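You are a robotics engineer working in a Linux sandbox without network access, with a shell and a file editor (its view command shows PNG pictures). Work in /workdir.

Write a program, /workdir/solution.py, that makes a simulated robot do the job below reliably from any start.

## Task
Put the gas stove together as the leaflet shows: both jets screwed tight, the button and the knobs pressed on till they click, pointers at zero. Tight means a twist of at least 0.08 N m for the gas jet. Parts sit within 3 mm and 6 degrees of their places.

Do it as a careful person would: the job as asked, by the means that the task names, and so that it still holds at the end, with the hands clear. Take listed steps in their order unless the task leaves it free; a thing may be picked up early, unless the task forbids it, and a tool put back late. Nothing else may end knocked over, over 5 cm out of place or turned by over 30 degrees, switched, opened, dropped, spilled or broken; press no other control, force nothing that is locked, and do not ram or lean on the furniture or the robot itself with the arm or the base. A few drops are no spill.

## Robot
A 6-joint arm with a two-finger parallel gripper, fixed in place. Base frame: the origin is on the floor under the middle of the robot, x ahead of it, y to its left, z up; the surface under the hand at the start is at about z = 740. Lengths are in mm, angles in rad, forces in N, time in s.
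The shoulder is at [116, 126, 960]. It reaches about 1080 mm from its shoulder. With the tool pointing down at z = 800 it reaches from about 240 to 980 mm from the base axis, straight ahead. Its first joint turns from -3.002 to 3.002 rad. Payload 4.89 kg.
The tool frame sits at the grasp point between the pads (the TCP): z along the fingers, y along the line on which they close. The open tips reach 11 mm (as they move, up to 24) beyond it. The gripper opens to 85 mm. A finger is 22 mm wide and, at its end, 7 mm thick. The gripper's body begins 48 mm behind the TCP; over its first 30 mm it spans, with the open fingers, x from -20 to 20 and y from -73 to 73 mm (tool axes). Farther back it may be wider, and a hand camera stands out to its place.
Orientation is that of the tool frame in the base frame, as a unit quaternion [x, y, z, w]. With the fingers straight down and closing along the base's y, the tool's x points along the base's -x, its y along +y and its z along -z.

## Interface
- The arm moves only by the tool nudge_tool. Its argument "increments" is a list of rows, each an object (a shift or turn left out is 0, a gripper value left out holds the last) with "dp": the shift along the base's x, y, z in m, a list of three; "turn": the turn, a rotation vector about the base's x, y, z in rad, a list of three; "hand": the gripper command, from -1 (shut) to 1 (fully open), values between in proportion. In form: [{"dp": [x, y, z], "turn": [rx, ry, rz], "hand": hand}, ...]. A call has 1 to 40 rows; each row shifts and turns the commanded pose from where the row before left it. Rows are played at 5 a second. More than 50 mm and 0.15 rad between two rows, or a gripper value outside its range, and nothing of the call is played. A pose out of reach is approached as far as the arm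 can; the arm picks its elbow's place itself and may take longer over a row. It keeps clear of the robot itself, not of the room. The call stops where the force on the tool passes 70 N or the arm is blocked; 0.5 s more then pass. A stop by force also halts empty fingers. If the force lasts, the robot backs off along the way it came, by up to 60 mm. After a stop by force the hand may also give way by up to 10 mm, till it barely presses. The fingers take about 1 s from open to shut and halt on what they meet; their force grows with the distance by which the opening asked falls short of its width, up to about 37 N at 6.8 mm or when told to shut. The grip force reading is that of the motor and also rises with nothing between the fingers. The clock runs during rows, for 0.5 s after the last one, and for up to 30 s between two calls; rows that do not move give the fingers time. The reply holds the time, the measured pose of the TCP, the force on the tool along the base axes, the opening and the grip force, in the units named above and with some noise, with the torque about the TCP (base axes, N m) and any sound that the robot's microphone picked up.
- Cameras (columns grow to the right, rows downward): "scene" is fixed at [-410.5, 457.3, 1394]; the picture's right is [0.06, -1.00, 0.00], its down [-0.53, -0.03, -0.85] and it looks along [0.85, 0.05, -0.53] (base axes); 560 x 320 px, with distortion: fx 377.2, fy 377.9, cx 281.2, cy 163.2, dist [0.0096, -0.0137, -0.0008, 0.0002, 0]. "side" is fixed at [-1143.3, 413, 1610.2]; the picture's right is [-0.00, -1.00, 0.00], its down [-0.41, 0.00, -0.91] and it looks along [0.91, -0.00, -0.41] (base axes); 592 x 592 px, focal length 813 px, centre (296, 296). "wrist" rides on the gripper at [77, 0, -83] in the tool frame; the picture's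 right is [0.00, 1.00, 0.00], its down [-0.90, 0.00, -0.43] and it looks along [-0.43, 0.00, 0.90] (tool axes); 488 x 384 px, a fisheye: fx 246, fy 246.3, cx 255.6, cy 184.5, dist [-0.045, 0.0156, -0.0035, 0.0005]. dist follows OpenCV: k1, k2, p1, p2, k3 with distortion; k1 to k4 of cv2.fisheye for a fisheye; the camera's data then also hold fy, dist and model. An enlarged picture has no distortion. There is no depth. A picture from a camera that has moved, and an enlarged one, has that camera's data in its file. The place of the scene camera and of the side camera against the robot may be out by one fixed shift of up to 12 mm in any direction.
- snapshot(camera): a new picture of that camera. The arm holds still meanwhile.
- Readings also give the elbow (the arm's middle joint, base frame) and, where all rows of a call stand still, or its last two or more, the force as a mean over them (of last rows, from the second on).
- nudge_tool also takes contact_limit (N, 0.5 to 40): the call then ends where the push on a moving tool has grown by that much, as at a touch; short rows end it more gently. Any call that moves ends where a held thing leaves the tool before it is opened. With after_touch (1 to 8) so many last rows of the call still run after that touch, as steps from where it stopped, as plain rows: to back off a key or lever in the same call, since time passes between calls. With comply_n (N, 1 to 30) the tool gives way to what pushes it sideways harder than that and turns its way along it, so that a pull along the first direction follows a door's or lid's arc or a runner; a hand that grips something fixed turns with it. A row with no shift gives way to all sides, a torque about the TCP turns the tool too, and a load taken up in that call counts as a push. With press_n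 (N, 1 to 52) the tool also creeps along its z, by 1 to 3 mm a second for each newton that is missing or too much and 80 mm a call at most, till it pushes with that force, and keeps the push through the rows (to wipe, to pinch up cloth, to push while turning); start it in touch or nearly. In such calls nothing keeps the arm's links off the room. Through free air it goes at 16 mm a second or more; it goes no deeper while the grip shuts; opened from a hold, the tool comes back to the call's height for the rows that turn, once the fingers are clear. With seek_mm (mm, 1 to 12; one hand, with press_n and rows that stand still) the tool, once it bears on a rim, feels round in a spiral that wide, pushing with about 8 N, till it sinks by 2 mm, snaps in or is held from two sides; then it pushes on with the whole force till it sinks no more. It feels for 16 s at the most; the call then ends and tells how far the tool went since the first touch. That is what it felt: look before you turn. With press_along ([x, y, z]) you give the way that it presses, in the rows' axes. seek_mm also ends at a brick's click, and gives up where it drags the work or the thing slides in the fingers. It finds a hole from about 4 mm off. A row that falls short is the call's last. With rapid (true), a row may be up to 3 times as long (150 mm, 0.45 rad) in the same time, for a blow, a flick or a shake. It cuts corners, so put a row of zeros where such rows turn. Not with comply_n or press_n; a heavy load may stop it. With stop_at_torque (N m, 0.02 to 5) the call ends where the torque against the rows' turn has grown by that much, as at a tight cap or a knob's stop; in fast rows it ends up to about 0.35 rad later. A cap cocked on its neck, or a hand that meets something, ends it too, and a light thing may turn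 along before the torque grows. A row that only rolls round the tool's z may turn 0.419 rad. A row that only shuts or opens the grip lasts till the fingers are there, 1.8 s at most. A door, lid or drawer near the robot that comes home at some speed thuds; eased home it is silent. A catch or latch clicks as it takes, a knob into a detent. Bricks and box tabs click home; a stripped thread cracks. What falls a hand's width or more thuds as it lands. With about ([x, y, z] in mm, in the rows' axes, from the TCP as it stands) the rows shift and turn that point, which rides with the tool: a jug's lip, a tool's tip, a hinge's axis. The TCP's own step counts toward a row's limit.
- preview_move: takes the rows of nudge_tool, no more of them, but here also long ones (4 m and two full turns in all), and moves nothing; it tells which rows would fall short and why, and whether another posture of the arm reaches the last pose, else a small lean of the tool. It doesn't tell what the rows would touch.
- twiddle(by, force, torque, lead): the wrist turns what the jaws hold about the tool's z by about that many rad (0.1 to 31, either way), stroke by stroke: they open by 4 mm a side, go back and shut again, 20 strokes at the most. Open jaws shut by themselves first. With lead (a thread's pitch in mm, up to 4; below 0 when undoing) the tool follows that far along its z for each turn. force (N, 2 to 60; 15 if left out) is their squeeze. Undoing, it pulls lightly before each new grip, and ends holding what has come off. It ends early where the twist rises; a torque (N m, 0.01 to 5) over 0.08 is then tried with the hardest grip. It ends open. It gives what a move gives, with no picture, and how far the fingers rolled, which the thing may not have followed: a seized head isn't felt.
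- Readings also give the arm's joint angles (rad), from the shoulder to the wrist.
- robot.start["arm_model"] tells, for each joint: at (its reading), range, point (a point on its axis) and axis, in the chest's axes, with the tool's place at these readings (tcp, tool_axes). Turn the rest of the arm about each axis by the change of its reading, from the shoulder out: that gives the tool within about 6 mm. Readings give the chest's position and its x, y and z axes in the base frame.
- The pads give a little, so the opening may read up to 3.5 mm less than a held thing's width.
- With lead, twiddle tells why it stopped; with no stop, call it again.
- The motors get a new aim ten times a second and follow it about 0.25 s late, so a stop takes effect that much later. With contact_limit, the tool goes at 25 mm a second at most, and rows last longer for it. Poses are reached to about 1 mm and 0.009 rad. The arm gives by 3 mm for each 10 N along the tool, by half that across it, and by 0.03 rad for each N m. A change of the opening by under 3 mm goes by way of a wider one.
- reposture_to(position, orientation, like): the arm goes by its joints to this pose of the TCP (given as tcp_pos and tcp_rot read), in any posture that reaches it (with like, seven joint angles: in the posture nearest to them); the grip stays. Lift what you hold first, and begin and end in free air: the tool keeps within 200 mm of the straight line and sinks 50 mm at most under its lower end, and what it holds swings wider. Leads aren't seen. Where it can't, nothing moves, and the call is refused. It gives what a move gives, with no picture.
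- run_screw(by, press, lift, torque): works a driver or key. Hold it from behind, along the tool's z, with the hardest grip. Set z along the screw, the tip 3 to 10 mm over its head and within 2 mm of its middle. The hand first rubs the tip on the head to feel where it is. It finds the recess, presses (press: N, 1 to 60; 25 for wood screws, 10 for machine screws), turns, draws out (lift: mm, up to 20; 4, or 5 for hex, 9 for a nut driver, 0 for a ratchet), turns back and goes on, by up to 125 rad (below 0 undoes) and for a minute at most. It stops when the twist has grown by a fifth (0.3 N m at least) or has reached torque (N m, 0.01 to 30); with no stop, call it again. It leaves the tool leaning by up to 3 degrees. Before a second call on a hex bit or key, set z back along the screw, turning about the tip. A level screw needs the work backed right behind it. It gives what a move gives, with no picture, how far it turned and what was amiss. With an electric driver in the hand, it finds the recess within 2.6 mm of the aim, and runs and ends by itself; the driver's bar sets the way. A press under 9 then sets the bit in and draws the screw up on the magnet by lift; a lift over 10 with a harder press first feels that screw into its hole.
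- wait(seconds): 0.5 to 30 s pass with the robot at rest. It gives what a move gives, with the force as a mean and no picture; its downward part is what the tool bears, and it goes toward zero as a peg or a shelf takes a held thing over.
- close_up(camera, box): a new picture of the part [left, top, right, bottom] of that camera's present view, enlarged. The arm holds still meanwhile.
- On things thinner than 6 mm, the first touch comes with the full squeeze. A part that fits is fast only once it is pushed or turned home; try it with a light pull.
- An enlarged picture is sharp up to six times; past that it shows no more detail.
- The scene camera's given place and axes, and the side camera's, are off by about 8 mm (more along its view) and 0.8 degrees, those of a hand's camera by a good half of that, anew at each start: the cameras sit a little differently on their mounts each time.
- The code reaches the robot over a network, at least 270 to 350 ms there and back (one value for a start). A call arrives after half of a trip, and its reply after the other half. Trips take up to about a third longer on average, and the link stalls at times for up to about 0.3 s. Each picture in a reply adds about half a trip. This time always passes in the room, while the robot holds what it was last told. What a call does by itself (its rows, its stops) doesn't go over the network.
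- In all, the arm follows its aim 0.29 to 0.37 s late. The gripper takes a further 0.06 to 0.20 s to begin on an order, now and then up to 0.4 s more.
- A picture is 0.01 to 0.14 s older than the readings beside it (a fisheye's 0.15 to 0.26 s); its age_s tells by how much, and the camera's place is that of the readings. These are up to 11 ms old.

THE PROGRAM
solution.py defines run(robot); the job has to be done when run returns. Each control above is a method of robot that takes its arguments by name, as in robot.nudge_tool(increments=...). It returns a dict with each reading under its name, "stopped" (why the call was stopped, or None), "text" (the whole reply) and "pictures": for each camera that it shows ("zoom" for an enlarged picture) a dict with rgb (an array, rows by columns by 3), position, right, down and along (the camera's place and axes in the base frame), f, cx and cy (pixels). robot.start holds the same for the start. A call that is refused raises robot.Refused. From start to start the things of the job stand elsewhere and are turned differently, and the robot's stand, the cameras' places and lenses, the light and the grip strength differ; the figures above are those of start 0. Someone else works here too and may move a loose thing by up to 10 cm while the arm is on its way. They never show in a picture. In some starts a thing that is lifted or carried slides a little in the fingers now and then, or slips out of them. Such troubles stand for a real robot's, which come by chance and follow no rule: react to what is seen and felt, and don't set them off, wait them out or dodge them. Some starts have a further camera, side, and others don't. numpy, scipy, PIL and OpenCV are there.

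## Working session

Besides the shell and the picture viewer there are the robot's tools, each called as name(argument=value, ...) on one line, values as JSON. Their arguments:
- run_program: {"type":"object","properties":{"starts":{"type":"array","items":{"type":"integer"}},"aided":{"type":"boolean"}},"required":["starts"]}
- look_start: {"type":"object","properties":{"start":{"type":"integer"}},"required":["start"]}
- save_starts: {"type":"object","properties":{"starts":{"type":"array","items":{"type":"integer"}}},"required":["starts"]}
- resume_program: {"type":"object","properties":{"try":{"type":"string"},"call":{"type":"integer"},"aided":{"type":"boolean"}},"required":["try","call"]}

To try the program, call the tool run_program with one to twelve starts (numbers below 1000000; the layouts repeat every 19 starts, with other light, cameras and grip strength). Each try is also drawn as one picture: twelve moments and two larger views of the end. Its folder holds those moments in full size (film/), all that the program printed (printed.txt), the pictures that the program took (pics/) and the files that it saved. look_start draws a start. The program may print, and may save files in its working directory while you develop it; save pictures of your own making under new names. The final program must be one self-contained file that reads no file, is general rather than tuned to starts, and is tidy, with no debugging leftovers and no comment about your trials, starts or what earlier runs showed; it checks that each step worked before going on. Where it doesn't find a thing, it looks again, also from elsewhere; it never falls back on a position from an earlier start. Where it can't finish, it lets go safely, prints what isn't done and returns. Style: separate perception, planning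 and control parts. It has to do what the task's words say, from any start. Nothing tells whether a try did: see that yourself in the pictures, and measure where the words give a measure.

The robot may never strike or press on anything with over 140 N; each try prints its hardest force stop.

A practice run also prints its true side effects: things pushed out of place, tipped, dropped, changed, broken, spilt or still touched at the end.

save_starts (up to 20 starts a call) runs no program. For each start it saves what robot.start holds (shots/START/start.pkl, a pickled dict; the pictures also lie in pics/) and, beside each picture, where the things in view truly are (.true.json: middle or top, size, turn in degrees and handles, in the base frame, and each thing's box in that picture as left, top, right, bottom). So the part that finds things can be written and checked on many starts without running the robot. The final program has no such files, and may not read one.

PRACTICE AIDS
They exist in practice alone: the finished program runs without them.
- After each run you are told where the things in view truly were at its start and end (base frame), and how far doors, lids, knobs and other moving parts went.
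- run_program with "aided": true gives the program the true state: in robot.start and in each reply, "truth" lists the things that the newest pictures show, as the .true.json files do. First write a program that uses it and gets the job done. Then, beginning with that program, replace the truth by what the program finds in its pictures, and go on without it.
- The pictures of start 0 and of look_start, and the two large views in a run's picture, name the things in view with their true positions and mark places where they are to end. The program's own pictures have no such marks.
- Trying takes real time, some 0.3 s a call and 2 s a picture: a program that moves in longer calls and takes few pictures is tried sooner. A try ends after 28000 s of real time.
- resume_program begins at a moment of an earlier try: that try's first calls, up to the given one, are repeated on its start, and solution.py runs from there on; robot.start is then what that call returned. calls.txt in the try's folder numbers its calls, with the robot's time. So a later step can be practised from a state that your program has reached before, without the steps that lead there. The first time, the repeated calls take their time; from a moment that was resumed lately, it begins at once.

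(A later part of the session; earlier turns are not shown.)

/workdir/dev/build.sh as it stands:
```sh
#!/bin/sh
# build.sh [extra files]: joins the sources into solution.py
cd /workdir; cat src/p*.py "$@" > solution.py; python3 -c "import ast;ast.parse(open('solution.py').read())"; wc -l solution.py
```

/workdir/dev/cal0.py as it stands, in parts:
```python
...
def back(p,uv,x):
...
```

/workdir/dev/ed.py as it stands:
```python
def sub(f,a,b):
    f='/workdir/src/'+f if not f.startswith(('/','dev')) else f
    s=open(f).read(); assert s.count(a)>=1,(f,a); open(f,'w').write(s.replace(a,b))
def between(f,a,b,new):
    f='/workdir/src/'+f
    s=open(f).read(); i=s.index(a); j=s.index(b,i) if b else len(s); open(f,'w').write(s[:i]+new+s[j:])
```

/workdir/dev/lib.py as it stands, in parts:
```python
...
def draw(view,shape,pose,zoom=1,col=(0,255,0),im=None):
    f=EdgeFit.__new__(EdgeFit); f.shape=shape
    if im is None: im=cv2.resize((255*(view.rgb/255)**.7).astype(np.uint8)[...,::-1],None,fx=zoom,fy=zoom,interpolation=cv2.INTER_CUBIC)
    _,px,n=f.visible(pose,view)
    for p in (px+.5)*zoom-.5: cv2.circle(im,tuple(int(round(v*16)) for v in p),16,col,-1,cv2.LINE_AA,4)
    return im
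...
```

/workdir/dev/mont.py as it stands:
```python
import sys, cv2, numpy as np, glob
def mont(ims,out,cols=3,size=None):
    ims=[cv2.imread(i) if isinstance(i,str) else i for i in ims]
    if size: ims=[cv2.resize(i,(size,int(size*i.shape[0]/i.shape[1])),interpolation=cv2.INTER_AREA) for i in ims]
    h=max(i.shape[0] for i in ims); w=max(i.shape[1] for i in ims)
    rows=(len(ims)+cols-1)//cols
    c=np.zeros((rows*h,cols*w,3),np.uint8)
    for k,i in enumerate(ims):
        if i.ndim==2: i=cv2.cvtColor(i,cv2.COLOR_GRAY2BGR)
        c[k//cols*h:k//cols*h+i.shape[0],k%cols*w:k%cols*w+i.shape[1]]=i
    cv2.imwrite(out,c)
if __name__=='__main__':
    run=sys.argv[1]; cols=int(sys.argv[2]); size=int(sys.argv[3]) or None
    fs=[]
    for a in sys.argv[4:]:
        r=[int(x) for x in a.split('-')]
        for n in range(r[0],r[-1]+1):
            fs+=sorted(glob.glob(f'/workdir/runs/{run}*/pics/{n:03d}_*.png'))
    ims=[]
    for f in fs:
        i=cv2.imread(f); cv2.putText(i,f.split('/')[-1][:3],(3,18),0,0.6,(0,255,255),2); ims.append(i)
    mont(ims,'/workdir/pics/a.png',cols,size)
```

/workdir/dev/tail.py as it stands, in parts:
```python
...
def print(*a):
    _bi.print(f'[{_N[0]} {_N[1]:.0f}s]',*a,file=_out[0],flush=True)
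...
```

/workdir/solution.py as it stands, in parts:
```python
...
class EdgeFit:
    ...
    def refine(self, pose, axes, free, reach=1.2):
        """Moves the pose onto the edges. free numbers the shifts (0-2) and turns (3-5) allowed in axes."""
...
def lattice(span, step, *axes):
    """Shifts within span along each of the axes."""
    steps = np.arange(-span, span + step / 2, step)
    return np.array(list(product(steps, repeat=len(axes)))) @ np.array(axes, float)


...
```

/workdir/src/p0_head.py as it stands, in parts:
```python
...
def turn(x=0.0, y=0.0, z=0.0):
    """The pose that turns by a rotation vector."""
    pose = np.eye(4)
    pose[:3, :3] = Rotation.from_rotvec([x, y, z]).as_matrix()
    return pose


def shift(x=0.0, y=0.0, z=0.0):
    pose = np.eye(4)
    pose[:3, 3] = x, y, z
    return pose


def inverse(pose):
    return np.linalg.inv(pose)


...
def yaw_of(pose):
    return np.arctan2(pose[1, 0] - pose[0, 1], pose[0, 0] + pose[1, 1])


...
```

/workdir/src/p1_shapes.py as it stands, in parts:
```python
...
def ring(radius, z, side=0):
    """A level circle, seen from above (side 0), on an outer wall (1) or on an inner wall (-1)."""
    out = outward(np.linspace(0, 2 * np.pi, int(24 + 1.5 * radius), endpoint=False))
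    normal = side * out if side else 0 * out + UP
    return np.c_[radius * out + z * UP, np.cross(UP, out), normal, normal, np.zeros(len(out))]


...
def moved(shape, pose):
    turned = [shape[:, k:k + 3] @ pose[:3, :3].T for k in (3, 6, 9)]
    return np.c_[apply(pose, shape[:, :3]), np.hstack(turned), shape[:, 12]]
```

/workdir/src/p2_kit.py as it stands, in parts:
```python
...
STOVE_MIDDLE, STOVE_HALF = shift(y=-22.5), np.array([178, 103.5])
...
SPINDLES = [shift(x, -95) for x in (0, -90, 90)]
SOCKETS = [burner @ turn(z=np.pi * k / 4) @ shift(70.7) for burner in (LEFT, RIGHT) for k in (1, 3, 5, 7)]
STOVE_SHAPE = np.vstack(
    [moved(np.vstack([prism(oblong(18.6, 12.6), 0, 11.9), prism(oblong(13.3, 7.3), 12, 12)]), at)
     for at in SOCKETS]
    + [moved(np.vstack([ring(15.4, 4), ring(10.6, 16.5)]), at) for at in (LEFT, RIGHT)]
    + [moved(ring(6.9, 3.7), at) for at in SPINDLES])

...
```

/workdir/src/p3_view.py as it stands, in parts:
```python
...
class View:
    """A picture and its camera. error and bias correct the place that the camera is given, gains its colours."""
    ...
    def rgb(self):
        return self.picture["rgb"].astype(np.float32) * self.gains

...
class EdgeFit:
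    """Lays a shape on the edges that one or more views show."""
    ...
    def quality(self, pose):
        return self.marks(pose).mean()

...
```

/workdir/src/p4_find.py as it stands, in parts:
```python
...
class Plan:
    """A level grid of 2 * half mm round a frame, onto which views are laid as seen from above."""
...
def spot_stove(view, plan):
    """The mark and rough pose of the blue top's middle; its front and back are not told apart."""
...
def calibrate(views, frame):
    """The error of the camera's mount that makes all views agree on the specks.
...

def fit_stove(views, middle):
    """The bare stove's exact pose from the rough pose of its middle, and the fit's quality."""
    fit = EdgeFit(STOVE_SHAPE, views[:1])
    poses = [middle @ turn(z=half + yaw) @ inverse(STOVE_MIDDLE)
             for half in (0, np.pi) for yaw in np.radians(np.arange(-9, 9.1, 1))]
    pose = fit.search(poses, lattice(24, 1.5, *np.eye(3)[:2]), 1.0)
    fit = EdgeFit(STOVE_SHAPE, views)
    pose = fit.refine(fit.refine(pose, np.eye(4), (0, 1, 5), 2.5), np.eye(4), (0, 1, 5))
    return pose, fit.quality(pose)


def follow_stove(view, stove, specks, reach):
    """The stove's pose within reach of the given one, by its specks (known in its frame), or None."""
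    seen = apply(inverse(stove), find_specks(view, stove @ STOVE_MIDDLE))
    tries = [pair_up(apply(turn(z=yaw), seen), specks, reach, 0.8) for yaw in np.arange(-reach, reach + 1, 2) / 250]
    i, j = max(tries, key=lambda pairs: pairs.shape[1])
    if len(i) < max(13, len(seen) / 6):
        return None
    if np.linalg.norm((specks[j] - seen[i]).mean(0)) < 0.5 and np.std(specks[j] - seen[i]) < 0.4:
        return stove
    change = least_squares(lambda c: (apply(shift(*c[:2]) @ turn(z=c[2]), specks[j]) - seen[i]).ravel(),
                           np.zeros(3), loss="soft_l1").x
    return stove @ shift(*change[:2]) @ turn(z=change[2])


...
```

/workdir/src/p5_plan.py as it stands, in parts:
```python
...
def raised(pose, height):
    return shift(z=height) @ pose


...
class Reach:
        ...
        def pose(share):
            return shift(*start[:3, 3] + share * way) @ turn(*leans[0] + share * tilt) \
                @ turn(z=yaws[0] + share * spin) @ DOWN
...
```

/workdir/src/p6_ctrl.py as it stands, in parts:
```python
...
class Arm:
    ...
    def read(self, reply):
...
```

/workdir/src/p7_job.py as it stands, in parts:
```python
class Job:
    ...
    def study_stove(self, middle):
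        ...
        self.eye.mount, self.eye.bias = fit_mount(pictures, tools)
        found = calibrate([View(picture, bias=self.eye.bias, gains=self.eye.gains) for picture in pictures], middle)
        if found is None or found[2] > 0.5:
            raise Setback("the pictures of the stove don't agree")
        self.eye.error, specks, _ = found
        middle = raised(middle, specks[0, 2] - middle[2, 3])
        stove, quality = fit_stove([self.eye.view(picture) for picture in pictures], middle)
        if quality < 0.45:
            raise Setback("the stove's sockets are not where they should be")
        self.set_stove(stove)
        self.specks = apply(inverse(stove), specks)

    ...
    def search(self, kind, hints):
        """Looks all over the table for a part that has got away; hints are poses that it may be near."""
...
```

run_program(starts=[2012,2013,2014,2015,2016,2017,2018,2019,2020,2021,2022,2023])

```text
start 2012: the program ran to its end; ended at 1291 s after 446 calls; force stops 0; side effects: none; picture: runs/038_start2012/film.png
truly, at the start (base frame, mm): gas stove body middle [557.0, 379.0, 775.0], turned -42.0 degrees; drip dish middle [416.0, 614.0, 749.0], turned -54.0 degrees; mixer tube middle [267.0, 748.0, 760.0], turned 20.0 degrees; large flame crown middle [354.0, 518.0, 752.0], turned -38.0 degrees; large burner cap middle [308.0, 336.0, 747.0], turned 151.0 degrees; lower pan bar middle [328.0, 675.0, 793.0], turned 45.0 degrees; upper pan bar middle [300.0, 704.0, 793.0], turned 45.0 degrees; drip dish middle [792.0, 225.0, 749.0], turned 51.0 degrees; mixer tube middle [524.0, 30.0, 760.0], turned 9.0 degrees; small flame crown middle [475.0, 189.0, 752.0], turned -106.0 degrees; small burner cap middle [1002.0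, 79.0, 747.0], turned 145.0 degrees; lower pan bar middle [870.0, 166.0, 793.0], turned 45.0 degrees; upper pan bar middle [899.0, 138.0, 793.0], turned 45.0 degrees; gas jet middle [255.0, 453.0, 748.0], turned -106.0 degrees; stove knob middle [195.0, 473.0, 753.0], turned -5.0 degrees; stove knob middle [715.0, 81.0, 753.0], turned -47.0 degrees
truly, at the end (base frame, mm): gas stove body middle [557.0, 379.0, 775.0], turned -42.0 degrees; drip dish middle [500.0, 450.0, 795.0], turned 38.0 degrees; mixer tube middle [500.0, 450.0, 811.0], turned -83.0 degrees; large flame crown middle [500.0, 450.0, 835.0], turned -110.0 degrees; large burner cap middle [500.0, 449.0, 848.0], turned 153.0 degrees; lower pan bar middle [500.0, 450.0, 834.0], turned 2.0 degrees; upper pan bar middle [633.0, 329.0, 834.0], turned 93.0 degrees; drip dish middle [633.0, 329.0, 795.0], turned 83.0 degrees; mixer tube middle [633.0, 328.0, 811.0], turned 41.0 degrees; small flame crown middle [633.0, 328.0, 835.0], turned -89.0 degrees; small burner cap middle [633.0, 329.0, 848.0], turned 162.0 degrees; lower pan bar middle [633.0, 328.0, 834.0], turned 3.0 degrees; upper pan bar middle [500.0, 450.0, 834.0], turned 93.0 degrees; gas jet middle [500.0, 450.0, 811.0], turned 47.0 degrees; stove knob middle [436.0, 380.0, 803.0], turned -42.0 degrees; stove knob middle [569.0, 258.0, 803.0], turned -42.0 degrees
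the stove is put together

start 2013: the program ran to its end; ended at 1374 s after 468 calls; force stops 0; side effects: none; picture: runs/038_start2013/film.png
truly, at the start (base frame, mm): gas stove body middle [651.0, 82.0, 775.0], turned -89.0 degrees; drip dish middle [682.0, 348.0, 749.0], turned -92.0 degrees; mixer tube middle [437.0, 243.0, 760.0], turned -52.0 degrees; large flame crown middle [481.0, 464.0, 752.0], turned -135.0 degrees; large burner cap middle [472.0, 74.0, 747.0], turned -101.0 degrees; lower pan bar middle [649.0, 450.0, 793.0], turned -10.0 degrees; upper pan bar middle [656.0, 490.0, 793.0], turned -10.0 degrees; drip dish middle [765.0, -197.0, 749.0], turned -91.0 degrees; mixer tube middle [518.0, -338.0, 760.0], turned -37.0 degrees; small flame crown middle [523.0, -245.0, 752.0], turned -61.0 degrees; small burner cap middle [429.0, -284.0, 747.0], turned -71.0 degrees; lower pan bar middle [677.0, -310.0, 793.0], turned 9.0 degrees; upper pan bar middle [684.0, -350.0, 793.0], turned 9.0 degrees; gas jet middle [400.0, 366.0, 748.0], turned 83.0 degrees; stove knob middle [472.0, 384.0, 753.0], turned 60.0 degrees; gas jet middle [391.0, -120.0, 748.0], turned 145.0 degrees
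truly, at the end (base frame, mm): gas stove body middle [651.0, 82.0, 775.0], turned -89.0 degrees; drip dish middle [663.0, 172.0, 795.0], turned -46.0 degrees; mixer tube middle [663.0, 173.0, 811.0], turned -69.0 degrees; large flame crown middle [663.0, 173.0, 835.0], turned -180.0 degrees; large burner cap middle [664.0, 172.0, 848.0], turned -85.0 degrees; lower pan bar middle [663.0, 173.0, 834.0], turned -44.0 degrees; upper pan bar middle [666.0, -8.0, 834.0], turned -134.0 degrees; drip dish middle [665.0, -8.0, 795.0], turned -31.0 degrees; mixer tube middle [665.0, -8.0, 811.0], turned 10.0 degrees; small flame crown middle [665.0, -8.0, 835.0], turned -30.0 degrees; small burner cap middle [665.0, -8.0, 848.0], turned -25.0 degrees; lower pan bar middle [665.0, -7.0, 834.0], turned -45.0 degrees; upper pan bar middle [663.0, 172.0, 834.0], turned 46.0 degrees; gas jet middle [663.0, 173.0, 811.0], turned -159.0 degrees; stove knob middle [568.0, 171.0, 803.0], turned -89.0 degrees; gas jet middle [665.0, -7.0, 811.0], turned -25.0 degrees
the stove is put together

start 2014: the program ran to its end; ended at 1239 s after 477 calls; force stops 0; side effects: none; picture: runs/038_start2014/film.png
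truly, at the start (base frame, mm): gas stove body middle [527.0, 476.0, 775.0], turned -47.0 degrees; drip dish middle [389.0, 709.0, 749.0], turned -42.0 degrees; mixer tube middle [286.0, 556.0, 760.0], turned 157.0 degrees; large flame crown middle [146.0, 642.0, 752.0], turned 115.0 degrees; large burner cap middle [362.0, 356.0, 747.0], turned -82.0 degrees; lower pan bar middle [286.0, 800.0, 793.0], turned 50.0 degrees; upper pan bar middle [255.0, 825.0, 793.0], turned 50.0 degrees; drip dish middle [788.0, 374.0, 749.0], turned -46.0 degrees; mixer tube middle [459.0, 230.0, 760.0], turned 89.0 degrees; small flame crown middle [844.0, 115.0, 752.0], turned -178.0 degrees; small burner cap middle [633.0, 134.0, 747.0], turned -33.0 degrees; lower pan bar middle [837.0, 279.0, 793.0], turned 42.0 degrees; upper pan bar middle [864.0, 249.0, 793.0], turned 42.0 degrees; gas jet middle [288.0, 455.0, 748.0], turned 13.0 degrees; stove knob middle [307.0, 634.0, 753.0], turned -53.0 degrees; gas jet middle [378.0, 252.0, 748.0], turned 139.0 degrees
truly, at the end (base frame, mm): gas stove body middle [527.0, 476.0, 775.0], turned -47.0 degrees; drip dish middle [475.0, 551.0, 795.0], turned -73.0 degrees; mixer tube middle [475.0, 551.0, 811.0], turned -173.0 degrees; large flame crown middle [474.0, 551.0, 835.0], turned 84.0 degrees; large burner cap middle [474.0, 551.0, 848.0], turned -68.0 degrees; lower pan bar middle [475.0, 551.0, 834.0], turned -2.0 degrees; upper pan bar middle [475.0, 551.0, 834.0], turned 88.0 degrees; drip dish middle [598.0, 419.0, 795.0], turned -5.0 degrees; mixer tube middle [598.0, 419.0, 811.0], turned 100.0 degrees; small flame crown middle [598.0, 419.0, 835.0], turned -150.0 degrees; small burner cap middle [599.0, 420.0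, 848.0], turned 9.0 degrees; lower pan bar middle [598.0, 420.0, 834.0], turned -2.0 degrees; upper pan bar middle [598.0, 420.0, 834.0], turned 88.0 degrees; gas jet middle [475.0, 551.0, 811.0], turned 149.0 degrees; stove knob middle [406.0, 486.0, 803.0], turned -47.0 degrees; gas jet middle [598.0, 419.0, 811.0], turned -47.0 degrees
the fingers did not shut on the drip dish
the drip dish is not where it was seen
the stove is put together

start 2015: the program ran to its end; ended at 1155 s after 434 calls; force stops 0; side effects: none; picture: runs/038_start2015/film.png
truly, at the start (base frame, mm): gas stove body middle [587.0, -83.0, 775.0], turned -88.0 degrees; drip dish middle [702.0, 188.0, 749.0], turned -91.0 degrees; mixer tube middle [342.0, 151.0, 760.0], turned 127.0 degrees; large flame crown middle [405.0, -63.0, 752.0], turned 141.0 degrees; large burner cap middle [493.0, 284.0, 747.0], turned 96.0 degrees; lower pan bar middle [754.0, 295.0, 793.0], turned 13.0 degrees; upper pan bar middle [745.0, 334.0, 793.0], turned 13.0 degrees; drip dish middle [688.0, -360.0, 749.0], turned -96.0 degrees; mixer tube middle [575.0, -588.0, 760.0], turned -102.0 degrees; small flame crown middle [528.0, -456.0, 752.0], turned -75.0 degrees; small burner cap middle [346.0, -286.0, 747.0], turned 84.0 degrees; lower pan bar middle [680.0, -452.0, 793.0], turned 2.0 degrees; upper pan bar middle [682.0, -492.0, 793.0], turned 2.0 degrees; gas jet middle [338.0, 12.0, 748.0], turned -87.0 degrees; stove knob middle [492.0, 193.0, 753.0], turned -102.0 degrees; gas jet middle [407.0, -293.0, 748.0], turned 176.0 degrees
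truly, at the end (base frame, mm): gas stove body middle [586.0, -83.0, 775.0], turned -88.0 degrees; drip dish middle [597.0, 8.0, 795.0], turned -45.0 degrees; mixer tube middle [597.0, 8.0, 811.0], turned 114.0 degrees; large flame crown middle [597.0, 8.0, 835.0], turned 158.0 degrees; large burner cap middle [597.0, 8.0, 848.0], turned 68.0 degrees; lower pan bar middle [597.0, 7.0, 834.0], turned -43.0 degrees; upper pan bar middle [597.0, 7.0, 834.0], turned 47.0 degrees; drip dish middle [602.0, -172.0, 795.0], turned -79.0 degrees; mixer tube middle [603.0, -172.0, 811.0], turned -70.0 degrees; small flame crown middle [603.0, -172.0, 835.0], turned -44.0 degrees; small burner cap middle [602.0, -173.0, 848.0], turned 116.0 degrees; lower pan bar middle [602.0, -172.0, 834.0], turned -43.0 degrees; upper pan bar middle [603.0, -172.0, 834.0], turned 47.0 degrees; gas jet middle [597.0, 8.0, 811.0], turned 63.0 degrees; stove knob middle [502.0, 5.0, 803.0], turned -89.0 degrees; gas jet middle [602.0, -172.0, 811.0], turned -15.0 degrees
the stove is put together

start 2016: the program ran to its end; ended at 1040 s after 372 calls; force stops 0; side effects: none; picture: runs/038_start2016/film.png
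truly, at the start (base frame, mm): gas stove body middle [573.0, 373.0, 775.0], turned -44.0 degrees; drip dish middle [338.0, 588.0, 749.0], turned -40.0 degrees; mixer tube middle [404.0, 294.0, 760.0], turned 12.0 degrees; large flame crown middle [111.0, 561.0, 752.0], turned 171.0 degrees; large burner cap middle [317.0, 347.0, 747.0], turned -156.0 degrees; lower pan bar middle [421.0, 759.0, 793.0], turned 37.0 degrees; upper pan bar middle [397.0, 791.0, 793.0], turned 37.0 degrees; drip dish middle [844.0, 255.0, 749.0], turned -45.0 degrees; mixer tube middle [542.0, 176.0, 760.0], turned -172.0 degrees; small flame crown middle [960.0, 44.0, 752.0], turned -150.0 degrees; small burner cap middle [634.0, 76.0, 747.0], turned -128.0 degrees; lower pan bar middle [841.0, 130.0, 793.0], turned 47.0 degrees; upper pan bar middle [871.0, 103.0, 793.0], turned 47.0 degrees; gas jet middle [353.0, 477.0, 748.0], turned 135.0 degrees; stove knob middle [171.0, 495.0, 753.0], turned -44.0 degrees; gas jet middle [474.0, 156.0, 748.0], turned 132.0 degrees
truly, at the end (base frame, mm): gas stove body middle [573.0, 373.0, 775.0], turned -44.0 degrees; drip dish middle [517.0, 446.0, 795.0], turned 7.0 degrees; mixer tube middle [516.0, 445.0, 811.0], turned 32.0 degrees; large flame crown middle [516.0, 445.0, 835.0], turned 67.0 degrees; large burner cap middle [517.0, 446.0, 848.0], turned -155.0 degrees; lower pan bar middle [517.0, 446.0, 834.0], turned 1.0 degrees; upper pan bar middle [516.0, 446.0, 834.0], turned -89.0 degrees; drip dish middle [647.0, 320.0, 795.0], turned -43.0 degrees; mixer tube middle [646.0, 321.0, 811.0], turned -171.0 degrees; small flame crown middle [647.0, 320.0, 835.0], turned -134.0 degrees; small burner cap middle [647.0, 321.0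, 848.0], turned -112.0 degrees; lower pan bar middle [646.0, 321.0, 834.0], turned 1.0 degrees; upper pan bar middle [647.0, 320.0, 834.0], turned 91.0 degrees; gas jet middle [517.0, 445.0, 811.0], turned -15.0 degrees; stove knob middle [451.0, 377.0, 803.0], turned -44.0 degrees; gas jet middle [647.0, 321.0, 811.0], turned -59.0 degrees
the stove is put together

start 2017: the program ran to its end; ended at 1418 s after 545 calls; force stops 0; side effects: none; picture: runs/038_start2017/film.png
truly, at the start (base frame, mm): gas stove body middle [488.0, 604.0, 775.0], turned -46.0 degrees; drip dish middle [383.0, 857.0, 749.0], turned -43.0 degrees; mixer tube middle [233.0, 624.0, 760.0], turned -48.0 degrees; large flame crown middle [377.0, 432.0, 752.0], turned 49.0 degrees; large burner cap middle [82.0, 697.0, 747.0], turned -165.0 degrees; lower pan bar middle [306.0, 906.0, 793.0], turned 43.0 degrees; upper pan bar middle [279.0, 936.0, 793.0], turned 43.0 degrees; drip dish middle [735.0, 472.0, 749.0], turned -54.0 degrees; mixer tube middle [455.0, 319.0, 760.0], turned 103.0 degrees; small flame crown middle [581.0, 376.0, 752.0], turned -152.0 degrees; small burner cap middle [523.0, 176.0, 747.0], turned 165.0 degrees; lower pan bar middle [775.0, 302.0, 793.0], turned 63.0 degrees; upper pan bar middle [811.0, 284.0, 793.0], turned 63.0 degrees; gas jet middle [149.0, 652.0, 748.0], turned 106.0 degrees; stove knob middle [285.0, 709.0, 753.0], turned -72.0 degrees; gas jet middle [481.0, 277.0, 748.0], turned 169.0 degrees
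truly, at the end (base frame, mm): gas stove body middle [488.0, 604.0, 775.0], turned -46.0 degrees; drip dish middle [434.0, 677.0, 795.0], turned 31.0 degrees; mixer tube middle [435.0, 678.0, 811.0], turned -50.0 degrees; large flame crown middle [435.0, 679.0, 835.0], turned 48.0 degrees; large burner cap middle [435.0, 679.0, 848.0], turned 149.0 degrees; lower pan bar middle [435.0, 678.0, 834.0], turned 179.0 degrees; upper pan bar middle [435.0, 678.0, 834.0], turned 89.0 degrees; drip dish middle [560.0, 548.0, 795.0], turned -25.0 degrees; mixer tube middle [560.0, 548.0, 811.0], turned 132.0 degrees; small flame crown middle [561.0, 548.0, 835.0], turned -78.0 degrees; small burner cap middle [561.0, 548.0, 848.0], turned 149.0 degrees; lower pan bar middle [561.0, 548.0, 834.0], turned -1.0 degrees; upper pan bar middle [560.0, 549.0, 834.0], turned 89.0 degrees; gas jet middle [435.0, 678.0, 811.0], turned -116.0 degrees; stove knob middle [367.0, 612.0, 803.0], turned -46.0 degrees; gas jet middle [560.0, 548.0, 811.0], turned -135.0 degrees
the part has slipped out of the fingers
the fingers did not shut on the button
the button is not where it was seen
the stove is put together

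start 2018: the program ran to its end; ended at 1639 s after 584 calls; force stops 0; side effects: none; picture: runs/038_start2018/film.png
truly, at the start (base frame, mm): gas stove body middle [788.0, 170.0, 775.0], turned -91.0 degrees; drip dish middle [858.0, 423.0, 749.0], turned -91.0 degrees; mixer tube middle [728.0, 445.0, 760.0], turned 44.0 degrees; large flame crown middle [598.0, 228.0, 752.0], turned 75.0 degrees; large burner cap middle [449.0, 468.0, 747.0], turned 93.0 degrees; lower pan bar middle [789.0, 567.0, 793.0], turned 1.0 degrees; upper pan bar middle [788.0, 607.0, 793.0], turned 1.0 degrees; drip dish middle [792.0, -121.0, 749.0], turned -73.0 degrees; mixer tube middle [592.0, 27.0, 760.0], turned 156.0 degrees; small flame crown middle [525.0, 76.0, 752.0], turned -127.0 degrees; small burner cap middle [591.0, -276.0, 747.0], turned -113.0 degrees; lower pan bar middle [858.0, -229.0, 793.0], turned 5.0 degrees; upper pan bar middle [862.0, -269.0, 793.0], turned 5.0 degrees; gas jet middle [645.0, 361.0, 748.0], turned 8.0 degrees; stove knob middle [605.0, 415.0, 753.0], turned -105.0 degrees; gas jet middle [618.0, 75.0, 748.0], turned -127.0 degrees
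truly, at the end (base frame, mm): gas stove body middle [788.0, 170.0, 775.0], turned -91.0 degrees; drip dish middle [802.0, 260.0, 795.0], turned -17.0 degrees; mixer tube middle [803.0, 261.0, 811.0], turned -57.0 degrees; large flame crown middle [803.0, 261.0, 835.0], turned 74.0 degrees; large burner cap middle [803.0, 261.0, 848.0], turned -169.0 degrees; lower pan bar middle [802.0, 261.0, 834.0], turned -46.0 degrees; upper pan bar middle [802.0, 260.0, 834.0], turned 44.0 degrees; drip dish middle [801.0, 80.0, 795.0], turned -42.0 degrees; mixer tube middle [801.0, 80.0, 811.0], turned 155.0 degrees; small flame crown middle [801.0, 80.0, 835.0], turned -128.0 degrees; small burner cap middle [802.0, 80.0, 848.0], turned -83.0 degrees; lower pan bar middle [801.0, 80.0, 834.0], turned -46.0 degrees; upper pan bar middle [801.0, 80.0, 834.0], turned 44.0 degrees; gas jet middle [803.0, 260.0, 811.0], turned 164.0 degrees; stove knob middle [708.0, 261.0, 803.0], turned -90.0 degrees; gas jet middle [801.0, 80.0, 811.0], turned -30.0 degrees
the part has slipped out of the fingers
the fingers did not shut on the large burner cap
the large burner cap is not where it was seen
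the part has slipped out of the fingers
the stove is put together

start 2019: the program ran to its end; ended at 1165 s after 427 calls; force stops 0; side effects: none; picture: runs/038_start2019/film.png
truly, at the start (base frame, mm): gas stove body middle [629.0, -23.0, 775.0], turned -87.0 degrees; drip dish middle [710.0, 235.0, 749.0], turned -90.0 degrees; mixer tube middle [458.0, 166.0, 760.0], turned -133.0 degrees; large flame crown middle [590.0, 215.0, 752.0], turned -90.0 degrees; large burner cap middle [422.0, 271.0, 747.0], turned -132.0 degrees; lower pan bar middle [686.0, 360.0, 793.0], turned -9.0 degrees; upper pan bar middle [692.0, 400.0, 793.0], turned -9.0 degrees; drip dish middle [685.0, -282.0, 749.0], turned -90.0 degrees; mixer tube middle [416.0, -253.0, 760.0], turned 75.0 degrees; small flame crown middle [635.0, -518.0, 752.0], turned -61.0 degrees; small burner cap middle [390.0, -42.0, 747.0], turned 28.0 degrees; lower pan bar middle [672.0, -403.0, 793.0], turned 5.0 degrees; upper pan bar middle [676.0, -443.0, 793.0], turned 5.0 degrees; gas jet middle [462.0, 52.0, 748.0], turned -3.0 degrees; stove knob middle [522.0, 249.0, 753.0], turned -150.0 degrees; gas jet middle [427.0, -164.0, 748.0], turned 164.0 degrees
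truly, at the end (base frame, mm): gas stove body middle [629.0, -23.0, 775.0], turned -87.0 degrees; drip dish middle [637.0, 68.0, 795.0], turned -133.0 degrees; mixer tube middle [638.0, 68.0, 811.0], turned -146.0 degrees; large flame crown middle [638.0, 68.0, 835.0], turned -162.0 degrees; large burner cap middle [638.0, 68.0, 848.0], turned -160.0 degrees; lower pan bar middle [637.0, 68.0, 834.0], turned -42.0 degrees; upper pan bar middle [647.0, -112.0, 834.0], turned -132.0 degrees; drip dish middle [647.0, -112.0, 795.0], turned -41.0 degrees; mixer tube middle [647.0, -112.0, 811.0], turned 108.0 degrees; small flame crown middle [647.0, -112.0, 835.0], turned -43.0 degrees; small burner cap middle [647.0, -111.0, 848.0], turned 31.0 degrees; lower pan bar middle [647.0, -113.0, 834.0], turned -42.0 degrees; upper pan bar middle [637.0, 67.0, 834.0], turned 48.0 degrees; gas jet middle [638.0, 67.0, 811.0], turned 129.0 degrees; stove knob middle [543.0, 63.0, 803.0], turned -87.0 degrees; gas jet middle [647.0, -112.0, 811.0], turned -42.0 degrees
the stove is put together

start 2020: the program ran to its end; ended at 1943 s after 714 calls; force stops 0; side effects: none; picture: runs/038_start2020/film.png
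truly, at the start (base frame, mm): gas stove body middle [609.0, 17.0, 775.0], turned -94.0 degrees; drip dish middle [703.0, 295.0, 749.0], turned -92.0 degrees; mixer tube middle [408.0, 2.0, 760.0], turned 163.0 degrees; large flame crown middle [402.0, 253.0, 752.0], turned 8.0 degrees; large burner cap middle [529.0, 417.0, 747.0], turned 107.0 degrees; lower pan bar middle [695.0, 398.0, 793.0], turned -6.0 degrees; upper pan bar middle [699.0, 438.0, 793.0], turned -6.0 degrees; drip dish middle [760.0, -276.0, 749.0], turned -81.0 degrees; mixer tube middle [613.0, -493.0, 760.0], turned -133.0 degrees; small flame crown middle [419.0, -399.0, 752.0], turned -128.0 degrees; small burner cap middle [398.0, -128.0, 747.0], turned -116.0 degrees; lower pan bar middle [595.0, -398.0, 793.0], turned 1.0 degrees; upper pan bar middle [596.0, -438.0, 793.0], turned 1.0 degrees; gas jet middle [503.0, 259.0, 748.0], turned 58.0 degrees; stove knob middle [613.0, 257.0, 753.0], turned 79.0 degrees; gas jet middle [324.0, -224.0, 748.0], turned 18.0 degrees
truly, at the end (base frame, mm): gas stove body middle [609.0, 17.0, 775.0], turned -94.0 degrees; drip dish middle [628.0, 106.0, 795.0], turned -156.0 degrees; mixer tube middle [616.0, -73.0, 811.0], turned 174.0 degrees; large flame crown middle [616.0, -73.0, 835.0], turned -26.0 degrees; large burner cap middle [616.0, -73.0, 848.0], turned 43.0 degrees; lower pan bar middle [628.0, 107.0, 834.0], turned -48.0 degrees; upper pan bar middle [628.0, 106.0, 834.0], turned -139.0 degrees; drip dish middle [616.0, -73.0, 795.0], turned -42.0 degrees; mixer tube middle [628.0, 106.0, 811.0], turned -61.0 degrees; small flame crown middle [628.0, 106.0, 835.0], turned -72.0 degrees; small burner cap middle [627.0,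 106.0, 848.0], turned -75.0 degrees; lower pan bar middle [617.0, -73.0, 834.0], turned -49.0 degrees; upper pan bar middle [616.0, -73.0, 834.0], turned 41.0 degrees; gas jet middle [628.0, 106.0, 811.0], turned -168.0 degrees; stove knob middle [613.0, 257.0, 753.0], turned 79.0 degrees; gas jet middle [616.0, -73.0, 811.0], turned -132.0 degrees
the fingers met something on their way to the drip dish
the drip dish is not where it was seen
the button does not go home
the button does not go home
the button does not go home
the button does not go home
the button does not go home
the button does not go home
not done: button, knob, knob

start 2021: the program ran to its end; ended at 1246 s after 484 calls; force stops 0; side effects: none; picture: runs/038_start2021/film.png
truly, at the start (base frame, mm): gas stove body middle [28.0, 633.0, 775.0], turned 6.0 degrees; drip dish middle [-240.0, 701.0, 749.0], turned 5.0 degrees; mixer tube middle [-393.0, 450.0, 760.0], turned -68.0 degrees; large flame crown middle [-130.0, 312.0, 752.0], turned 95.0 degrees; large burner cap middle [35.0, 398.0, 747.0], turned 83.0 degrees; lower pan bar middle [-343.0, 730.0, 793.0], turned 94.0 degrees; upper pan bar middle [-383.0, 728.0, 793.0], turned 94.0 degrees; drip dish middle [305.0, 678.0, 749.0], turned -2.0 degrees; mixer tube middle [417.0, 561.0, 760.0], turned -49.0 degrees; small flame crown middle [268.0, 575.0, 752.0], turned 179.0 degrees; small burner cap middle [120.0, 367.0, 747.0], turned 80.0 degrees; lower pan bar middle [398.0, 778.0, 793.0], turned 87.0 degrees; upper pan bar middle [438.0, 776.0, 793.0], turned 87.0 degrees; gas jet middle [-77.0, 393.0, 748.0], turned 157.0 degrees; stove knob middle [-325.0, 568.0, 753.0], turned -71.0 degrees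; gas jet middle [187.0, 446.0, 748.0], turned -4.0 degrees
truly, at the end (base frame, mm): gas stove body middle [28.0, 633.0, 775.0], turned 6.0 degrees; drip dish middle [-63.0, 637.0, 795.0], turned -23.0 degrees; mixer tube middle [-64.0, 638.0, 811.0], turned -122.0 degrees; large flame crown middle [-63.0, 638.0, 835.0], turned 86.0 degrees; large burner cap middle [-64.0, 639.0, 848.0], turned 103.0 degrees; lower pan bar middle [-63.0, 637.0, 834.0], turned 51.0 degrees; upper pan bar middle [-63.0, 638.0, 834.0], turned 141.0 degrees; drip dish middle [116.0, 655.0, 795.0], turned 20.0 degrees; mixer tube middle [116.0, 655.0, 811.0], turned -15.0 degrees; small flame crown middle [116.0, 656.0, 835.0], turned -131.0 degrees; small burner cap middle [116.0, 655.0, 848.0], turned 102.0 degrees; lower pan bar middle [116.0, 655.0, 834.0], turned 51.0 degrees; upper pan bar middle [116.0, 655.0, 834.0], turned 140.0 degrees; gas jet middle [-63.0, 638.0, 811.0], turned -85.0 degrees; stove knob middle [-54.0, 543.0, 803.0], turned 5.0 degrees; gas jet middle [116.0, 655.0, 811.0], turned 156.0 degrees
the fingers did not shut on the drip dish
the drip dish is not where it was seen
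the fingers met something on their way to the knob
the stove is put together

start 2022: the program ran to its end; ended at 1076 s after 392 calls; force stops 0; side effects: none; picture: runs/038_start2022/film.png
truly, at the start (base frame, mm): gas stove body middle [526.0, 483.0, 775.0], turned -45.0 degrees; drip dish middle [389.0, 726.0, 749.0], turned -53.0 degrees; mixer tube middle [341.0, 363.0, 760.0], turned 130.0 degrees; large flame crown middle [144.0, 658.0, 752.0], turned 134.0 degrees; large burner cap middle [214.0, 437.0, 747.0], turned 173.0 degrees; lower pan bar middle [324.0, 810.0, 793.0], turned 34.0 degrees; upper pan bar middle [301.0, 843.0, 793.0], turned 34.0 degrees; drip dish middle [766.0, 350.0, 749.0], turned -44.0 degrees; mixer tube middle [750.0, 465.0, 760.0], turned -114.0 degrees; small flame crown middle [728.0, 141.0, 752.0], turned -105.0 degrees; small burner cap middle [554.0, 90.0, 747.0], turned 137.0 degrees; lower pan bar middle [836.0, 262.0, 793.0], turned 26.0 degrees; upper pan bar middle [853.0, 226.0, 793.0], turned 26.0 degrees; gas jet middle [277.0, 494.0, 748.0], turned 62.0 degrees; stove knob middle [257.0, 685.0, 753.0], turned 117.0 degrees; gas jet middle [524.0, 267.0, 748.0], turned -164.0 degrees
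truly, at the end (base frame, mm): gas stove body middle [526.0, 483.0, 775.0], turned -45.0 degrees; drip dish middle [472.0, 557.0, 795.0], turned -7.0 degrees; mixer tube middle [472.0, 557.0, 811.0], turned 147.0 degrees; large flame crown middle [471.0, 557.0, 835.0], turned 89.0 degrees; large burner cap middle [471.0, 558.0, 848.0], turned 159.0 degrees; lower pan bar middle [599.0, 429.0, 834.0], turned 0.0 degrees; upper pan bar middle [472.0, 557.0, 834.0], turned -90.0 degrees; drip dish middle [599.0, 429.0, 795.0], turned 30.0 degrees; mixer tube middle [599.0, 430.0, 811.0], turned -114.0 degrees; small flame crown middle [599.0, 429.0, 835.0], turned -75.0 degrees; small burner cap middle [599.0, 429.0, 848.0], turned 167.0 degrees; lower pan bar middle [472.0, 557.0, 834.0], turned 0.0 degrees; upper pan bar middle [599.0, 430.0, 834.0], turned 90.0 degrees; gas jet middle [472.0, 557.0, 811.0], turned 171.0 degrees; stove knob middle [405.0, 489.0, 803.0], turned -45.0 degrees; gas jet middle [599.0, 429.0, 811.0], turned -24.0 degrees
the stove is put together

start 2023: the program ran to its end; ended at 1152 s after 424 calls; force stops 0; side effects: none; picture: runs/038_start2023/film.png
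truly, at the start (base frame, mm): gas stove body middle [586.0, -79.0, 775.0], turned -92.0 degrees; drip dish middle [710.0, 185.0, 749.0], turned -90.0 degrees; mixer tube middle [376.0, -90.0, 760.0], turned -124.0 degrees; large flame crown middle [524.0, 202.0, 752.0], turned 153.0 degrees; large burner cap middle [429.0, 247.0, 747.0], turned -36.0 degrees; lower pan bar middle [745.0, 306.0, 793.0], turned 4.0 degrees; upper pan bar middle [742.0, 346.0, 793.0], turned 4.0 degrees; drip dish middle [687.0, -342.0, 749.0], turned -171.0 degrees; mixer tube middle [717.0, -561.0, 760.0], turned -72.0 degrees; small flame crown middle [514.0, -573.0, 752.0], turned 178.0 degrees; small burner cap middle [259.0, -323.0, 747.0], turned -55.0 degrees; lower pan bar middle [684.0, -438.0, 793.0], turned -3.0 degrees; upper pan bar middle [681.0, -478.0, 793.0], turned -3.0 degrees; gas jet middle [373.0, 93.0, 748.0], turned -37.0 degrees; stove knob middle [611.0, 175.0, 753.0], turned -35.0 degrees; gas jet middle [452.0, -310.0, 748.0], turned 164.0 degrees
truly, at the end (base frame, mm): gas stove body middle [586.0, -79.0, 775.0], turned -92.0 degrees; drip dish middle [603.0, 10.0, 795.0], turned -121.0 degrees; mixer tube middle [603.0, 11.0, 811.0], turned -95.0 degrees; large flame crown middle [602.0, 11.0, 835.0], turned 135.0 degrees; large burner cap middle [602.0, 10.0, 848.0], turned -111.0 degrees; lower pan bar middle [602.0, 11.0, 834.0], turned -47.0 degrees; upper pan bar middle [603.0, 11.0, 834.0], turned 43.0 degrees; drip dish middle [596.0, -169.0, 795.0], turned -172.0 degrees; mixer tube middle [595.0, -169.0, 811.0], turned -43.0 degrees; small flame crown middle [596.0, -169.0, 835.0], turned -154.0 degrees; small burner cap middle [595.0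, -169.0, 848.0], turned -12.0 degrees; lower pan bar middle [596.0, -170.0, 834.0], turned -47.0 degrees; upper pan bar middle [595.0, -170.0, 834.0], turned 43.0 degrees; gas jet middle [603.0, 10.0, 811.0], turned 124.0 degrees; stove knob middle [508.0, 14.0, 803.0], turned -92.0 degrees; gas jet middle [596.0, -170.0, 811.0], turned -12.0 degrees
the fingers did not shut on the large burner cap
the large burner cap is not where it was seen
the stove is put together
```

```bash
cd /workdir; cat > dev/t_flip.py <<'E'
exec(open('dev/lib.py').read())
T={5:(629,-23,-87),6:(609,17,-94),7:(28,633,6),8:(526,483,-45),9:(586,-79,-92),10:(628,30,-92),11:(641,66,-89),12:(601,459,-47),13:(525,370,51),14:(614,-30,-90),15:(636,-395,-135),16:(416,347,-135),17:(557,379,-42),18:(651,82,-89),0:(527,476,-47),1:(587,-83,-88),2:(573,373,-44),3:(488,604,-46),4:(788,170,-91)}
def P(f):
    p=json.load(open(f[:-3]+'json')); p={k:(np.array(v) if isinstance(v,list) else v) for k,v in p.items()}; p['rgb']=cv2.imread(f)[...,::-1].copy(); return p
def load(s):
    D=glob.glob(f'runs/*_start{s}/pics/')[0]; fs=sorted(glob.glob(D+'*.png'),key=lambda f:int(f.split('/')[-1].split('_')[0]))
    x,y,a=T[s%19]; true=shift(x,y,786)@turn(z=np.radians(a))@shift(y=13.5)
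    fs=[f for f in fs if '/000_' not in f]; views=[View(P(f)) for f in fs[:12]]
    sc=glob.glob(D+'000_scene.png')
    middle=spot_stove(View(P(sc[0])),Plan(shift(z=786),(1100,1100),8)) if sc else (0,None)
    middle=middle[1] if middle[0]>.4 else true@STOVE_MIDDLE
    mark,closer=max((spot_stove(v,Plan(middle,(320,320),4)) for v in views[2::6]),key=lambda f:f[0])
    pics=[P(f) for f in fs[12:21]]
    err,specks,d=calibrate([View(p) for p in pics],closer)
    return true,raised(closer,specks[0,2]-786),[View(p,err) for p in pics],mark,views
if __name__=='__main__':
  for s in map(int,sys.argv[1:]):
    true,middle,vs,mark,ov=load(s); pose,q=fit_stove(vs,middle); d=inverse(true)@pose
    f=EdgeFit(np.vstack([moved(ring(6.9,3.7),at) for at in SPINDLES]),vs); g=EdgeFit(STOVE_SHAPE,vs); F=turn(z=np.pi)
    print(s,'mark %.2f rough off'%mark,(inverse(true@STOVE_MIDDLE)@middle)[:2,3].round(),'fit',d[:2,3].round(),round(np.degrees(yaw_of(d))),'q %.2f flipped %.2f'%(q,g.quality(pose@F)),'spindles %.2f %.2f'%(f.quality(pose),f.quality(pose@F)),flush=True)
    if s==2020: mont([(ov[2].rgb[...,::-1]).astype(np.uint8),(ov[8].rgb[...,::-1]).astype(np.uint8),draw(vs[0],STOVE_SHAPE,pose)],'pics/a.png',3,480)
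E
python dev/t_flip.py 2020 2001 2008
```

```text
2020 mark 0.65 rough off [-2. 30.] fit [-0.  1.] -180 q 0.70 flipped 0.81 spindles -0.03 0.84
2001 mark 0.84 rough off [  4. -11.] fit [1. 1.] 0 q 0.78 flipped 0.70 spindles 0.86 -0.02
2008 mark 0.69 rough off [-18.   3.] fit [-1. -1.] 0 q 0.82 flipped 0.72 spindles 0.88 0.00
```

View /workdir/pics/a.png

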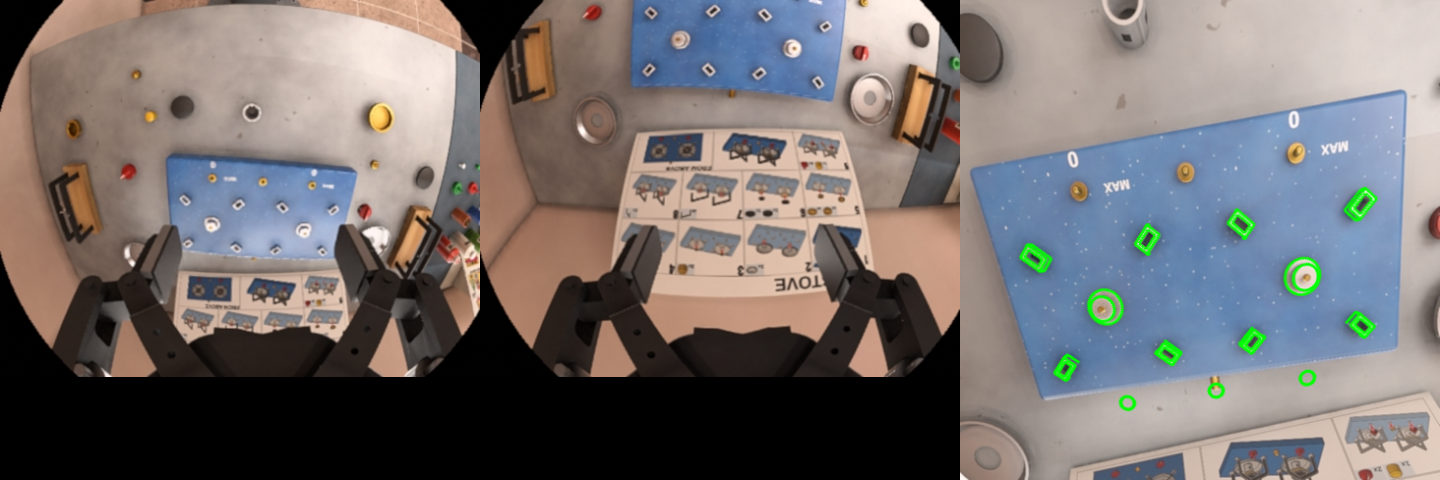

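```bash
cd /workdir; cat > /tmp/e.py <<'E'
exec(open('dev/ed.py').read())
sub('p2_kit.py','''STOVE_SHAPE = np.vstack(''','''SPINDLE_SHAPE = np.vstack([moved(ring(6.9, 3.7), at) for at in SPINDLES])
STOVE_SHAPE = np.vstack(''')
sub('p2_kit.py','''    + [moved(ring(6.9, 3.7), at) for at in SPINDLES])''','''    + [SPINDLE_SHAPE])''')
between('p4_find.py','def fit_stove','def follow_stove','''def fit_stove(views, middle):
    """The bare stove's exact pose from the rough pose of its middle, and the fit's quality.

    The burners and sockets look the same after a half turn; only the spindles tell the front from the back.
    """
    fit = EdgeFit(STOVE_SHAPE, views[:1])
    poses = [middle @ turn(z=half + yaw) @ inverse(STOVE_MIDDLE)
             for half in (0, np.pi) for yaw in np.radians(np.arange(-9, 9.1, 1))]
    pose = fit.search(poses, lattice(39, 1.5, *np.eye(3)[:2]), 1.0)
    fit, spindles = EdgeFit(STOVE_SHAPE, views), EdgeFit(SPINDLE_SHAPE, views)
    pose = fit.refine(pose, np.eye(4), (0, 1, 5), 2.5)
    pose = fit.refine(max(pose, pose @ turn(z=np.pi), key=spindles.quality), np.eye(4), (0, 1, 5))
    return pose, min(fit.quality(pose), spindles.quality(pose))


''')
sub('p7_job.py',"the stove's sockets are not where","the stove's sockets and spindles are not where")
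E
python /tmp/e.py; (timeout 200 python dev/t_flip.py $(seq 2000 2011) > /tmp/o1.txt 2>&1) & timeout 200 python dev/t_flip.py $(seq 2023 -1 2012); wait; cat /tmp/o1.txt; dev/build.sh; awk 'length>120' solution.py | wc -l; python -c "import solution"; cp solution.py final_v3.py
```

```text
2023 mark 0.69 rough off [8. 5.] fit [ 0. -1.] 0 q 0.79 flipped 0.69 spindles 0.87 -0.01
2022 mark 0.71 rough off [ 5. 12.] fit [-1.  1.] 0 q 0.80 flipped 0.69 spindles 0.87 -0.03
2021 mark 0.83 rough off [-8. -8.] fit [-0. -1.] 0 q 0.80 flipped 0.72 spindles 0.85 0.03
2020 mark 0.65 rough off [-2. 30.] fit [-0.  1.] 0 q 0.81 flipped 0.70 spindles 0.84 -0.03
2019 mark 0.68 rough off [11. 15.] fit [0. 1.] 0 q 0.79 flipped 0.69 spindles 0.85 0.01
2018 mark 0.84 rough off [-4. -5.] fit [-0.  1.] 1 q 0.80 flipped 0.72 spindles 0.85 0.04
2017 mark 0.71 rough off [ 2. 11.] fit [-0.  0.] 0 q 0.82 flipped 0.72 spindles 0.84 -0.03
2016 mark 0.72 rough off [ -3. -17.] fit [-1. -1.] 0 q 0.79 flipped 0.71 spindles 0.87 0.00
2015 mark 0.86 rough off [-2. -8.] fit [1. 0.] -1 q 0.80 flipped 0.72 spindles 0.86 -0.01
2014 mark 0.87 rough off [ -3. -14.] fit [0. 1.] 0 q 0.81 flipped 0.73 spindles 0.86 0.00
2013 mark 0.77 rough off [ -0. -12.] fit [ 1. -0.] 0 q 0.80 flipped 0.71 spindles 0.86 0.00
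2012 mark 0.66 rough off [ 2. 10.] fit [ 1. -0.] 0 q 0.80 flipped 0.70 spindles 0.87 -0.01
2000 mark 0.84 rough off [-1. -6.] fit [-0. -0.] 0 q 0.81 flipped 0.73 spindles 0.88 0.02
2001 mark 0.84 rough off [  4. -11.] fit [1. 1.] 0 q 0.78 flipped 0.70 spindles 0.86 -0.02
2002 mark 0.83 rough off [ -0. -11.] fit [-1.  0.] 0 q 0.79 flipped 0.71 spindles 0.85 0.03
2003 mark 0.71 rough off [-1. -8.] fit [-0.  0.] 0 q 0.80 flipped 0.72 spindles 0.87 0.00
2004 mark 0.77 rough off [1. 4.] fit [-0. -1.] 0 q 0.81 flipped 0.71 spindles 0.86 -0.01
2005 mark 0.79 rough off [-3. -4.] fit [1. 0.] 0 q 0.80 flipped 0.72 spindles 0.86 -0.00
2006 mark 0.71 rough off [-1. 18.] fit [-0. -1.] 0 q 0.82 flipped 0.72 spindles 0.85 -0.00
2007 mark 0.74 rough off [ -1. -15.] fit [ 0. -1.] 0 q 0.80 flipped 0.71 spindles 0.88 0.01
2008 mark 0.69 rough off [-18.   3.] fit [-1. -1.] 0 q 0.82 flipped 0.72 spindles 0.88 0.00
2009 mark 0.84 rough off [  8. -19.] fit [-1. -1.] 0 q 0.81 flipped 0.73 spindles 0.87 -0.01
2010 mark 0.80 rough off [-9. -4.] fit [ 0. -1.] 0 q 0.80 flipped 0.72 spindles 0.86 -0.03
2011 mark 0.77 rough off [ 7. -2.] fit [ 1. -0.] 0 q 0.79 flipped 0.71 spindles 0.83 -0.02
2307 solution.py
0
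```

```bash
cd /workdir; cmp solution.py final_v3.py && echo same; python -c "import solution; print('ok')"; ls runs | tail -5
```

```text
same
ok
038_start2019
038_start2020
038_start2021
038_start2022
038_start2023
```

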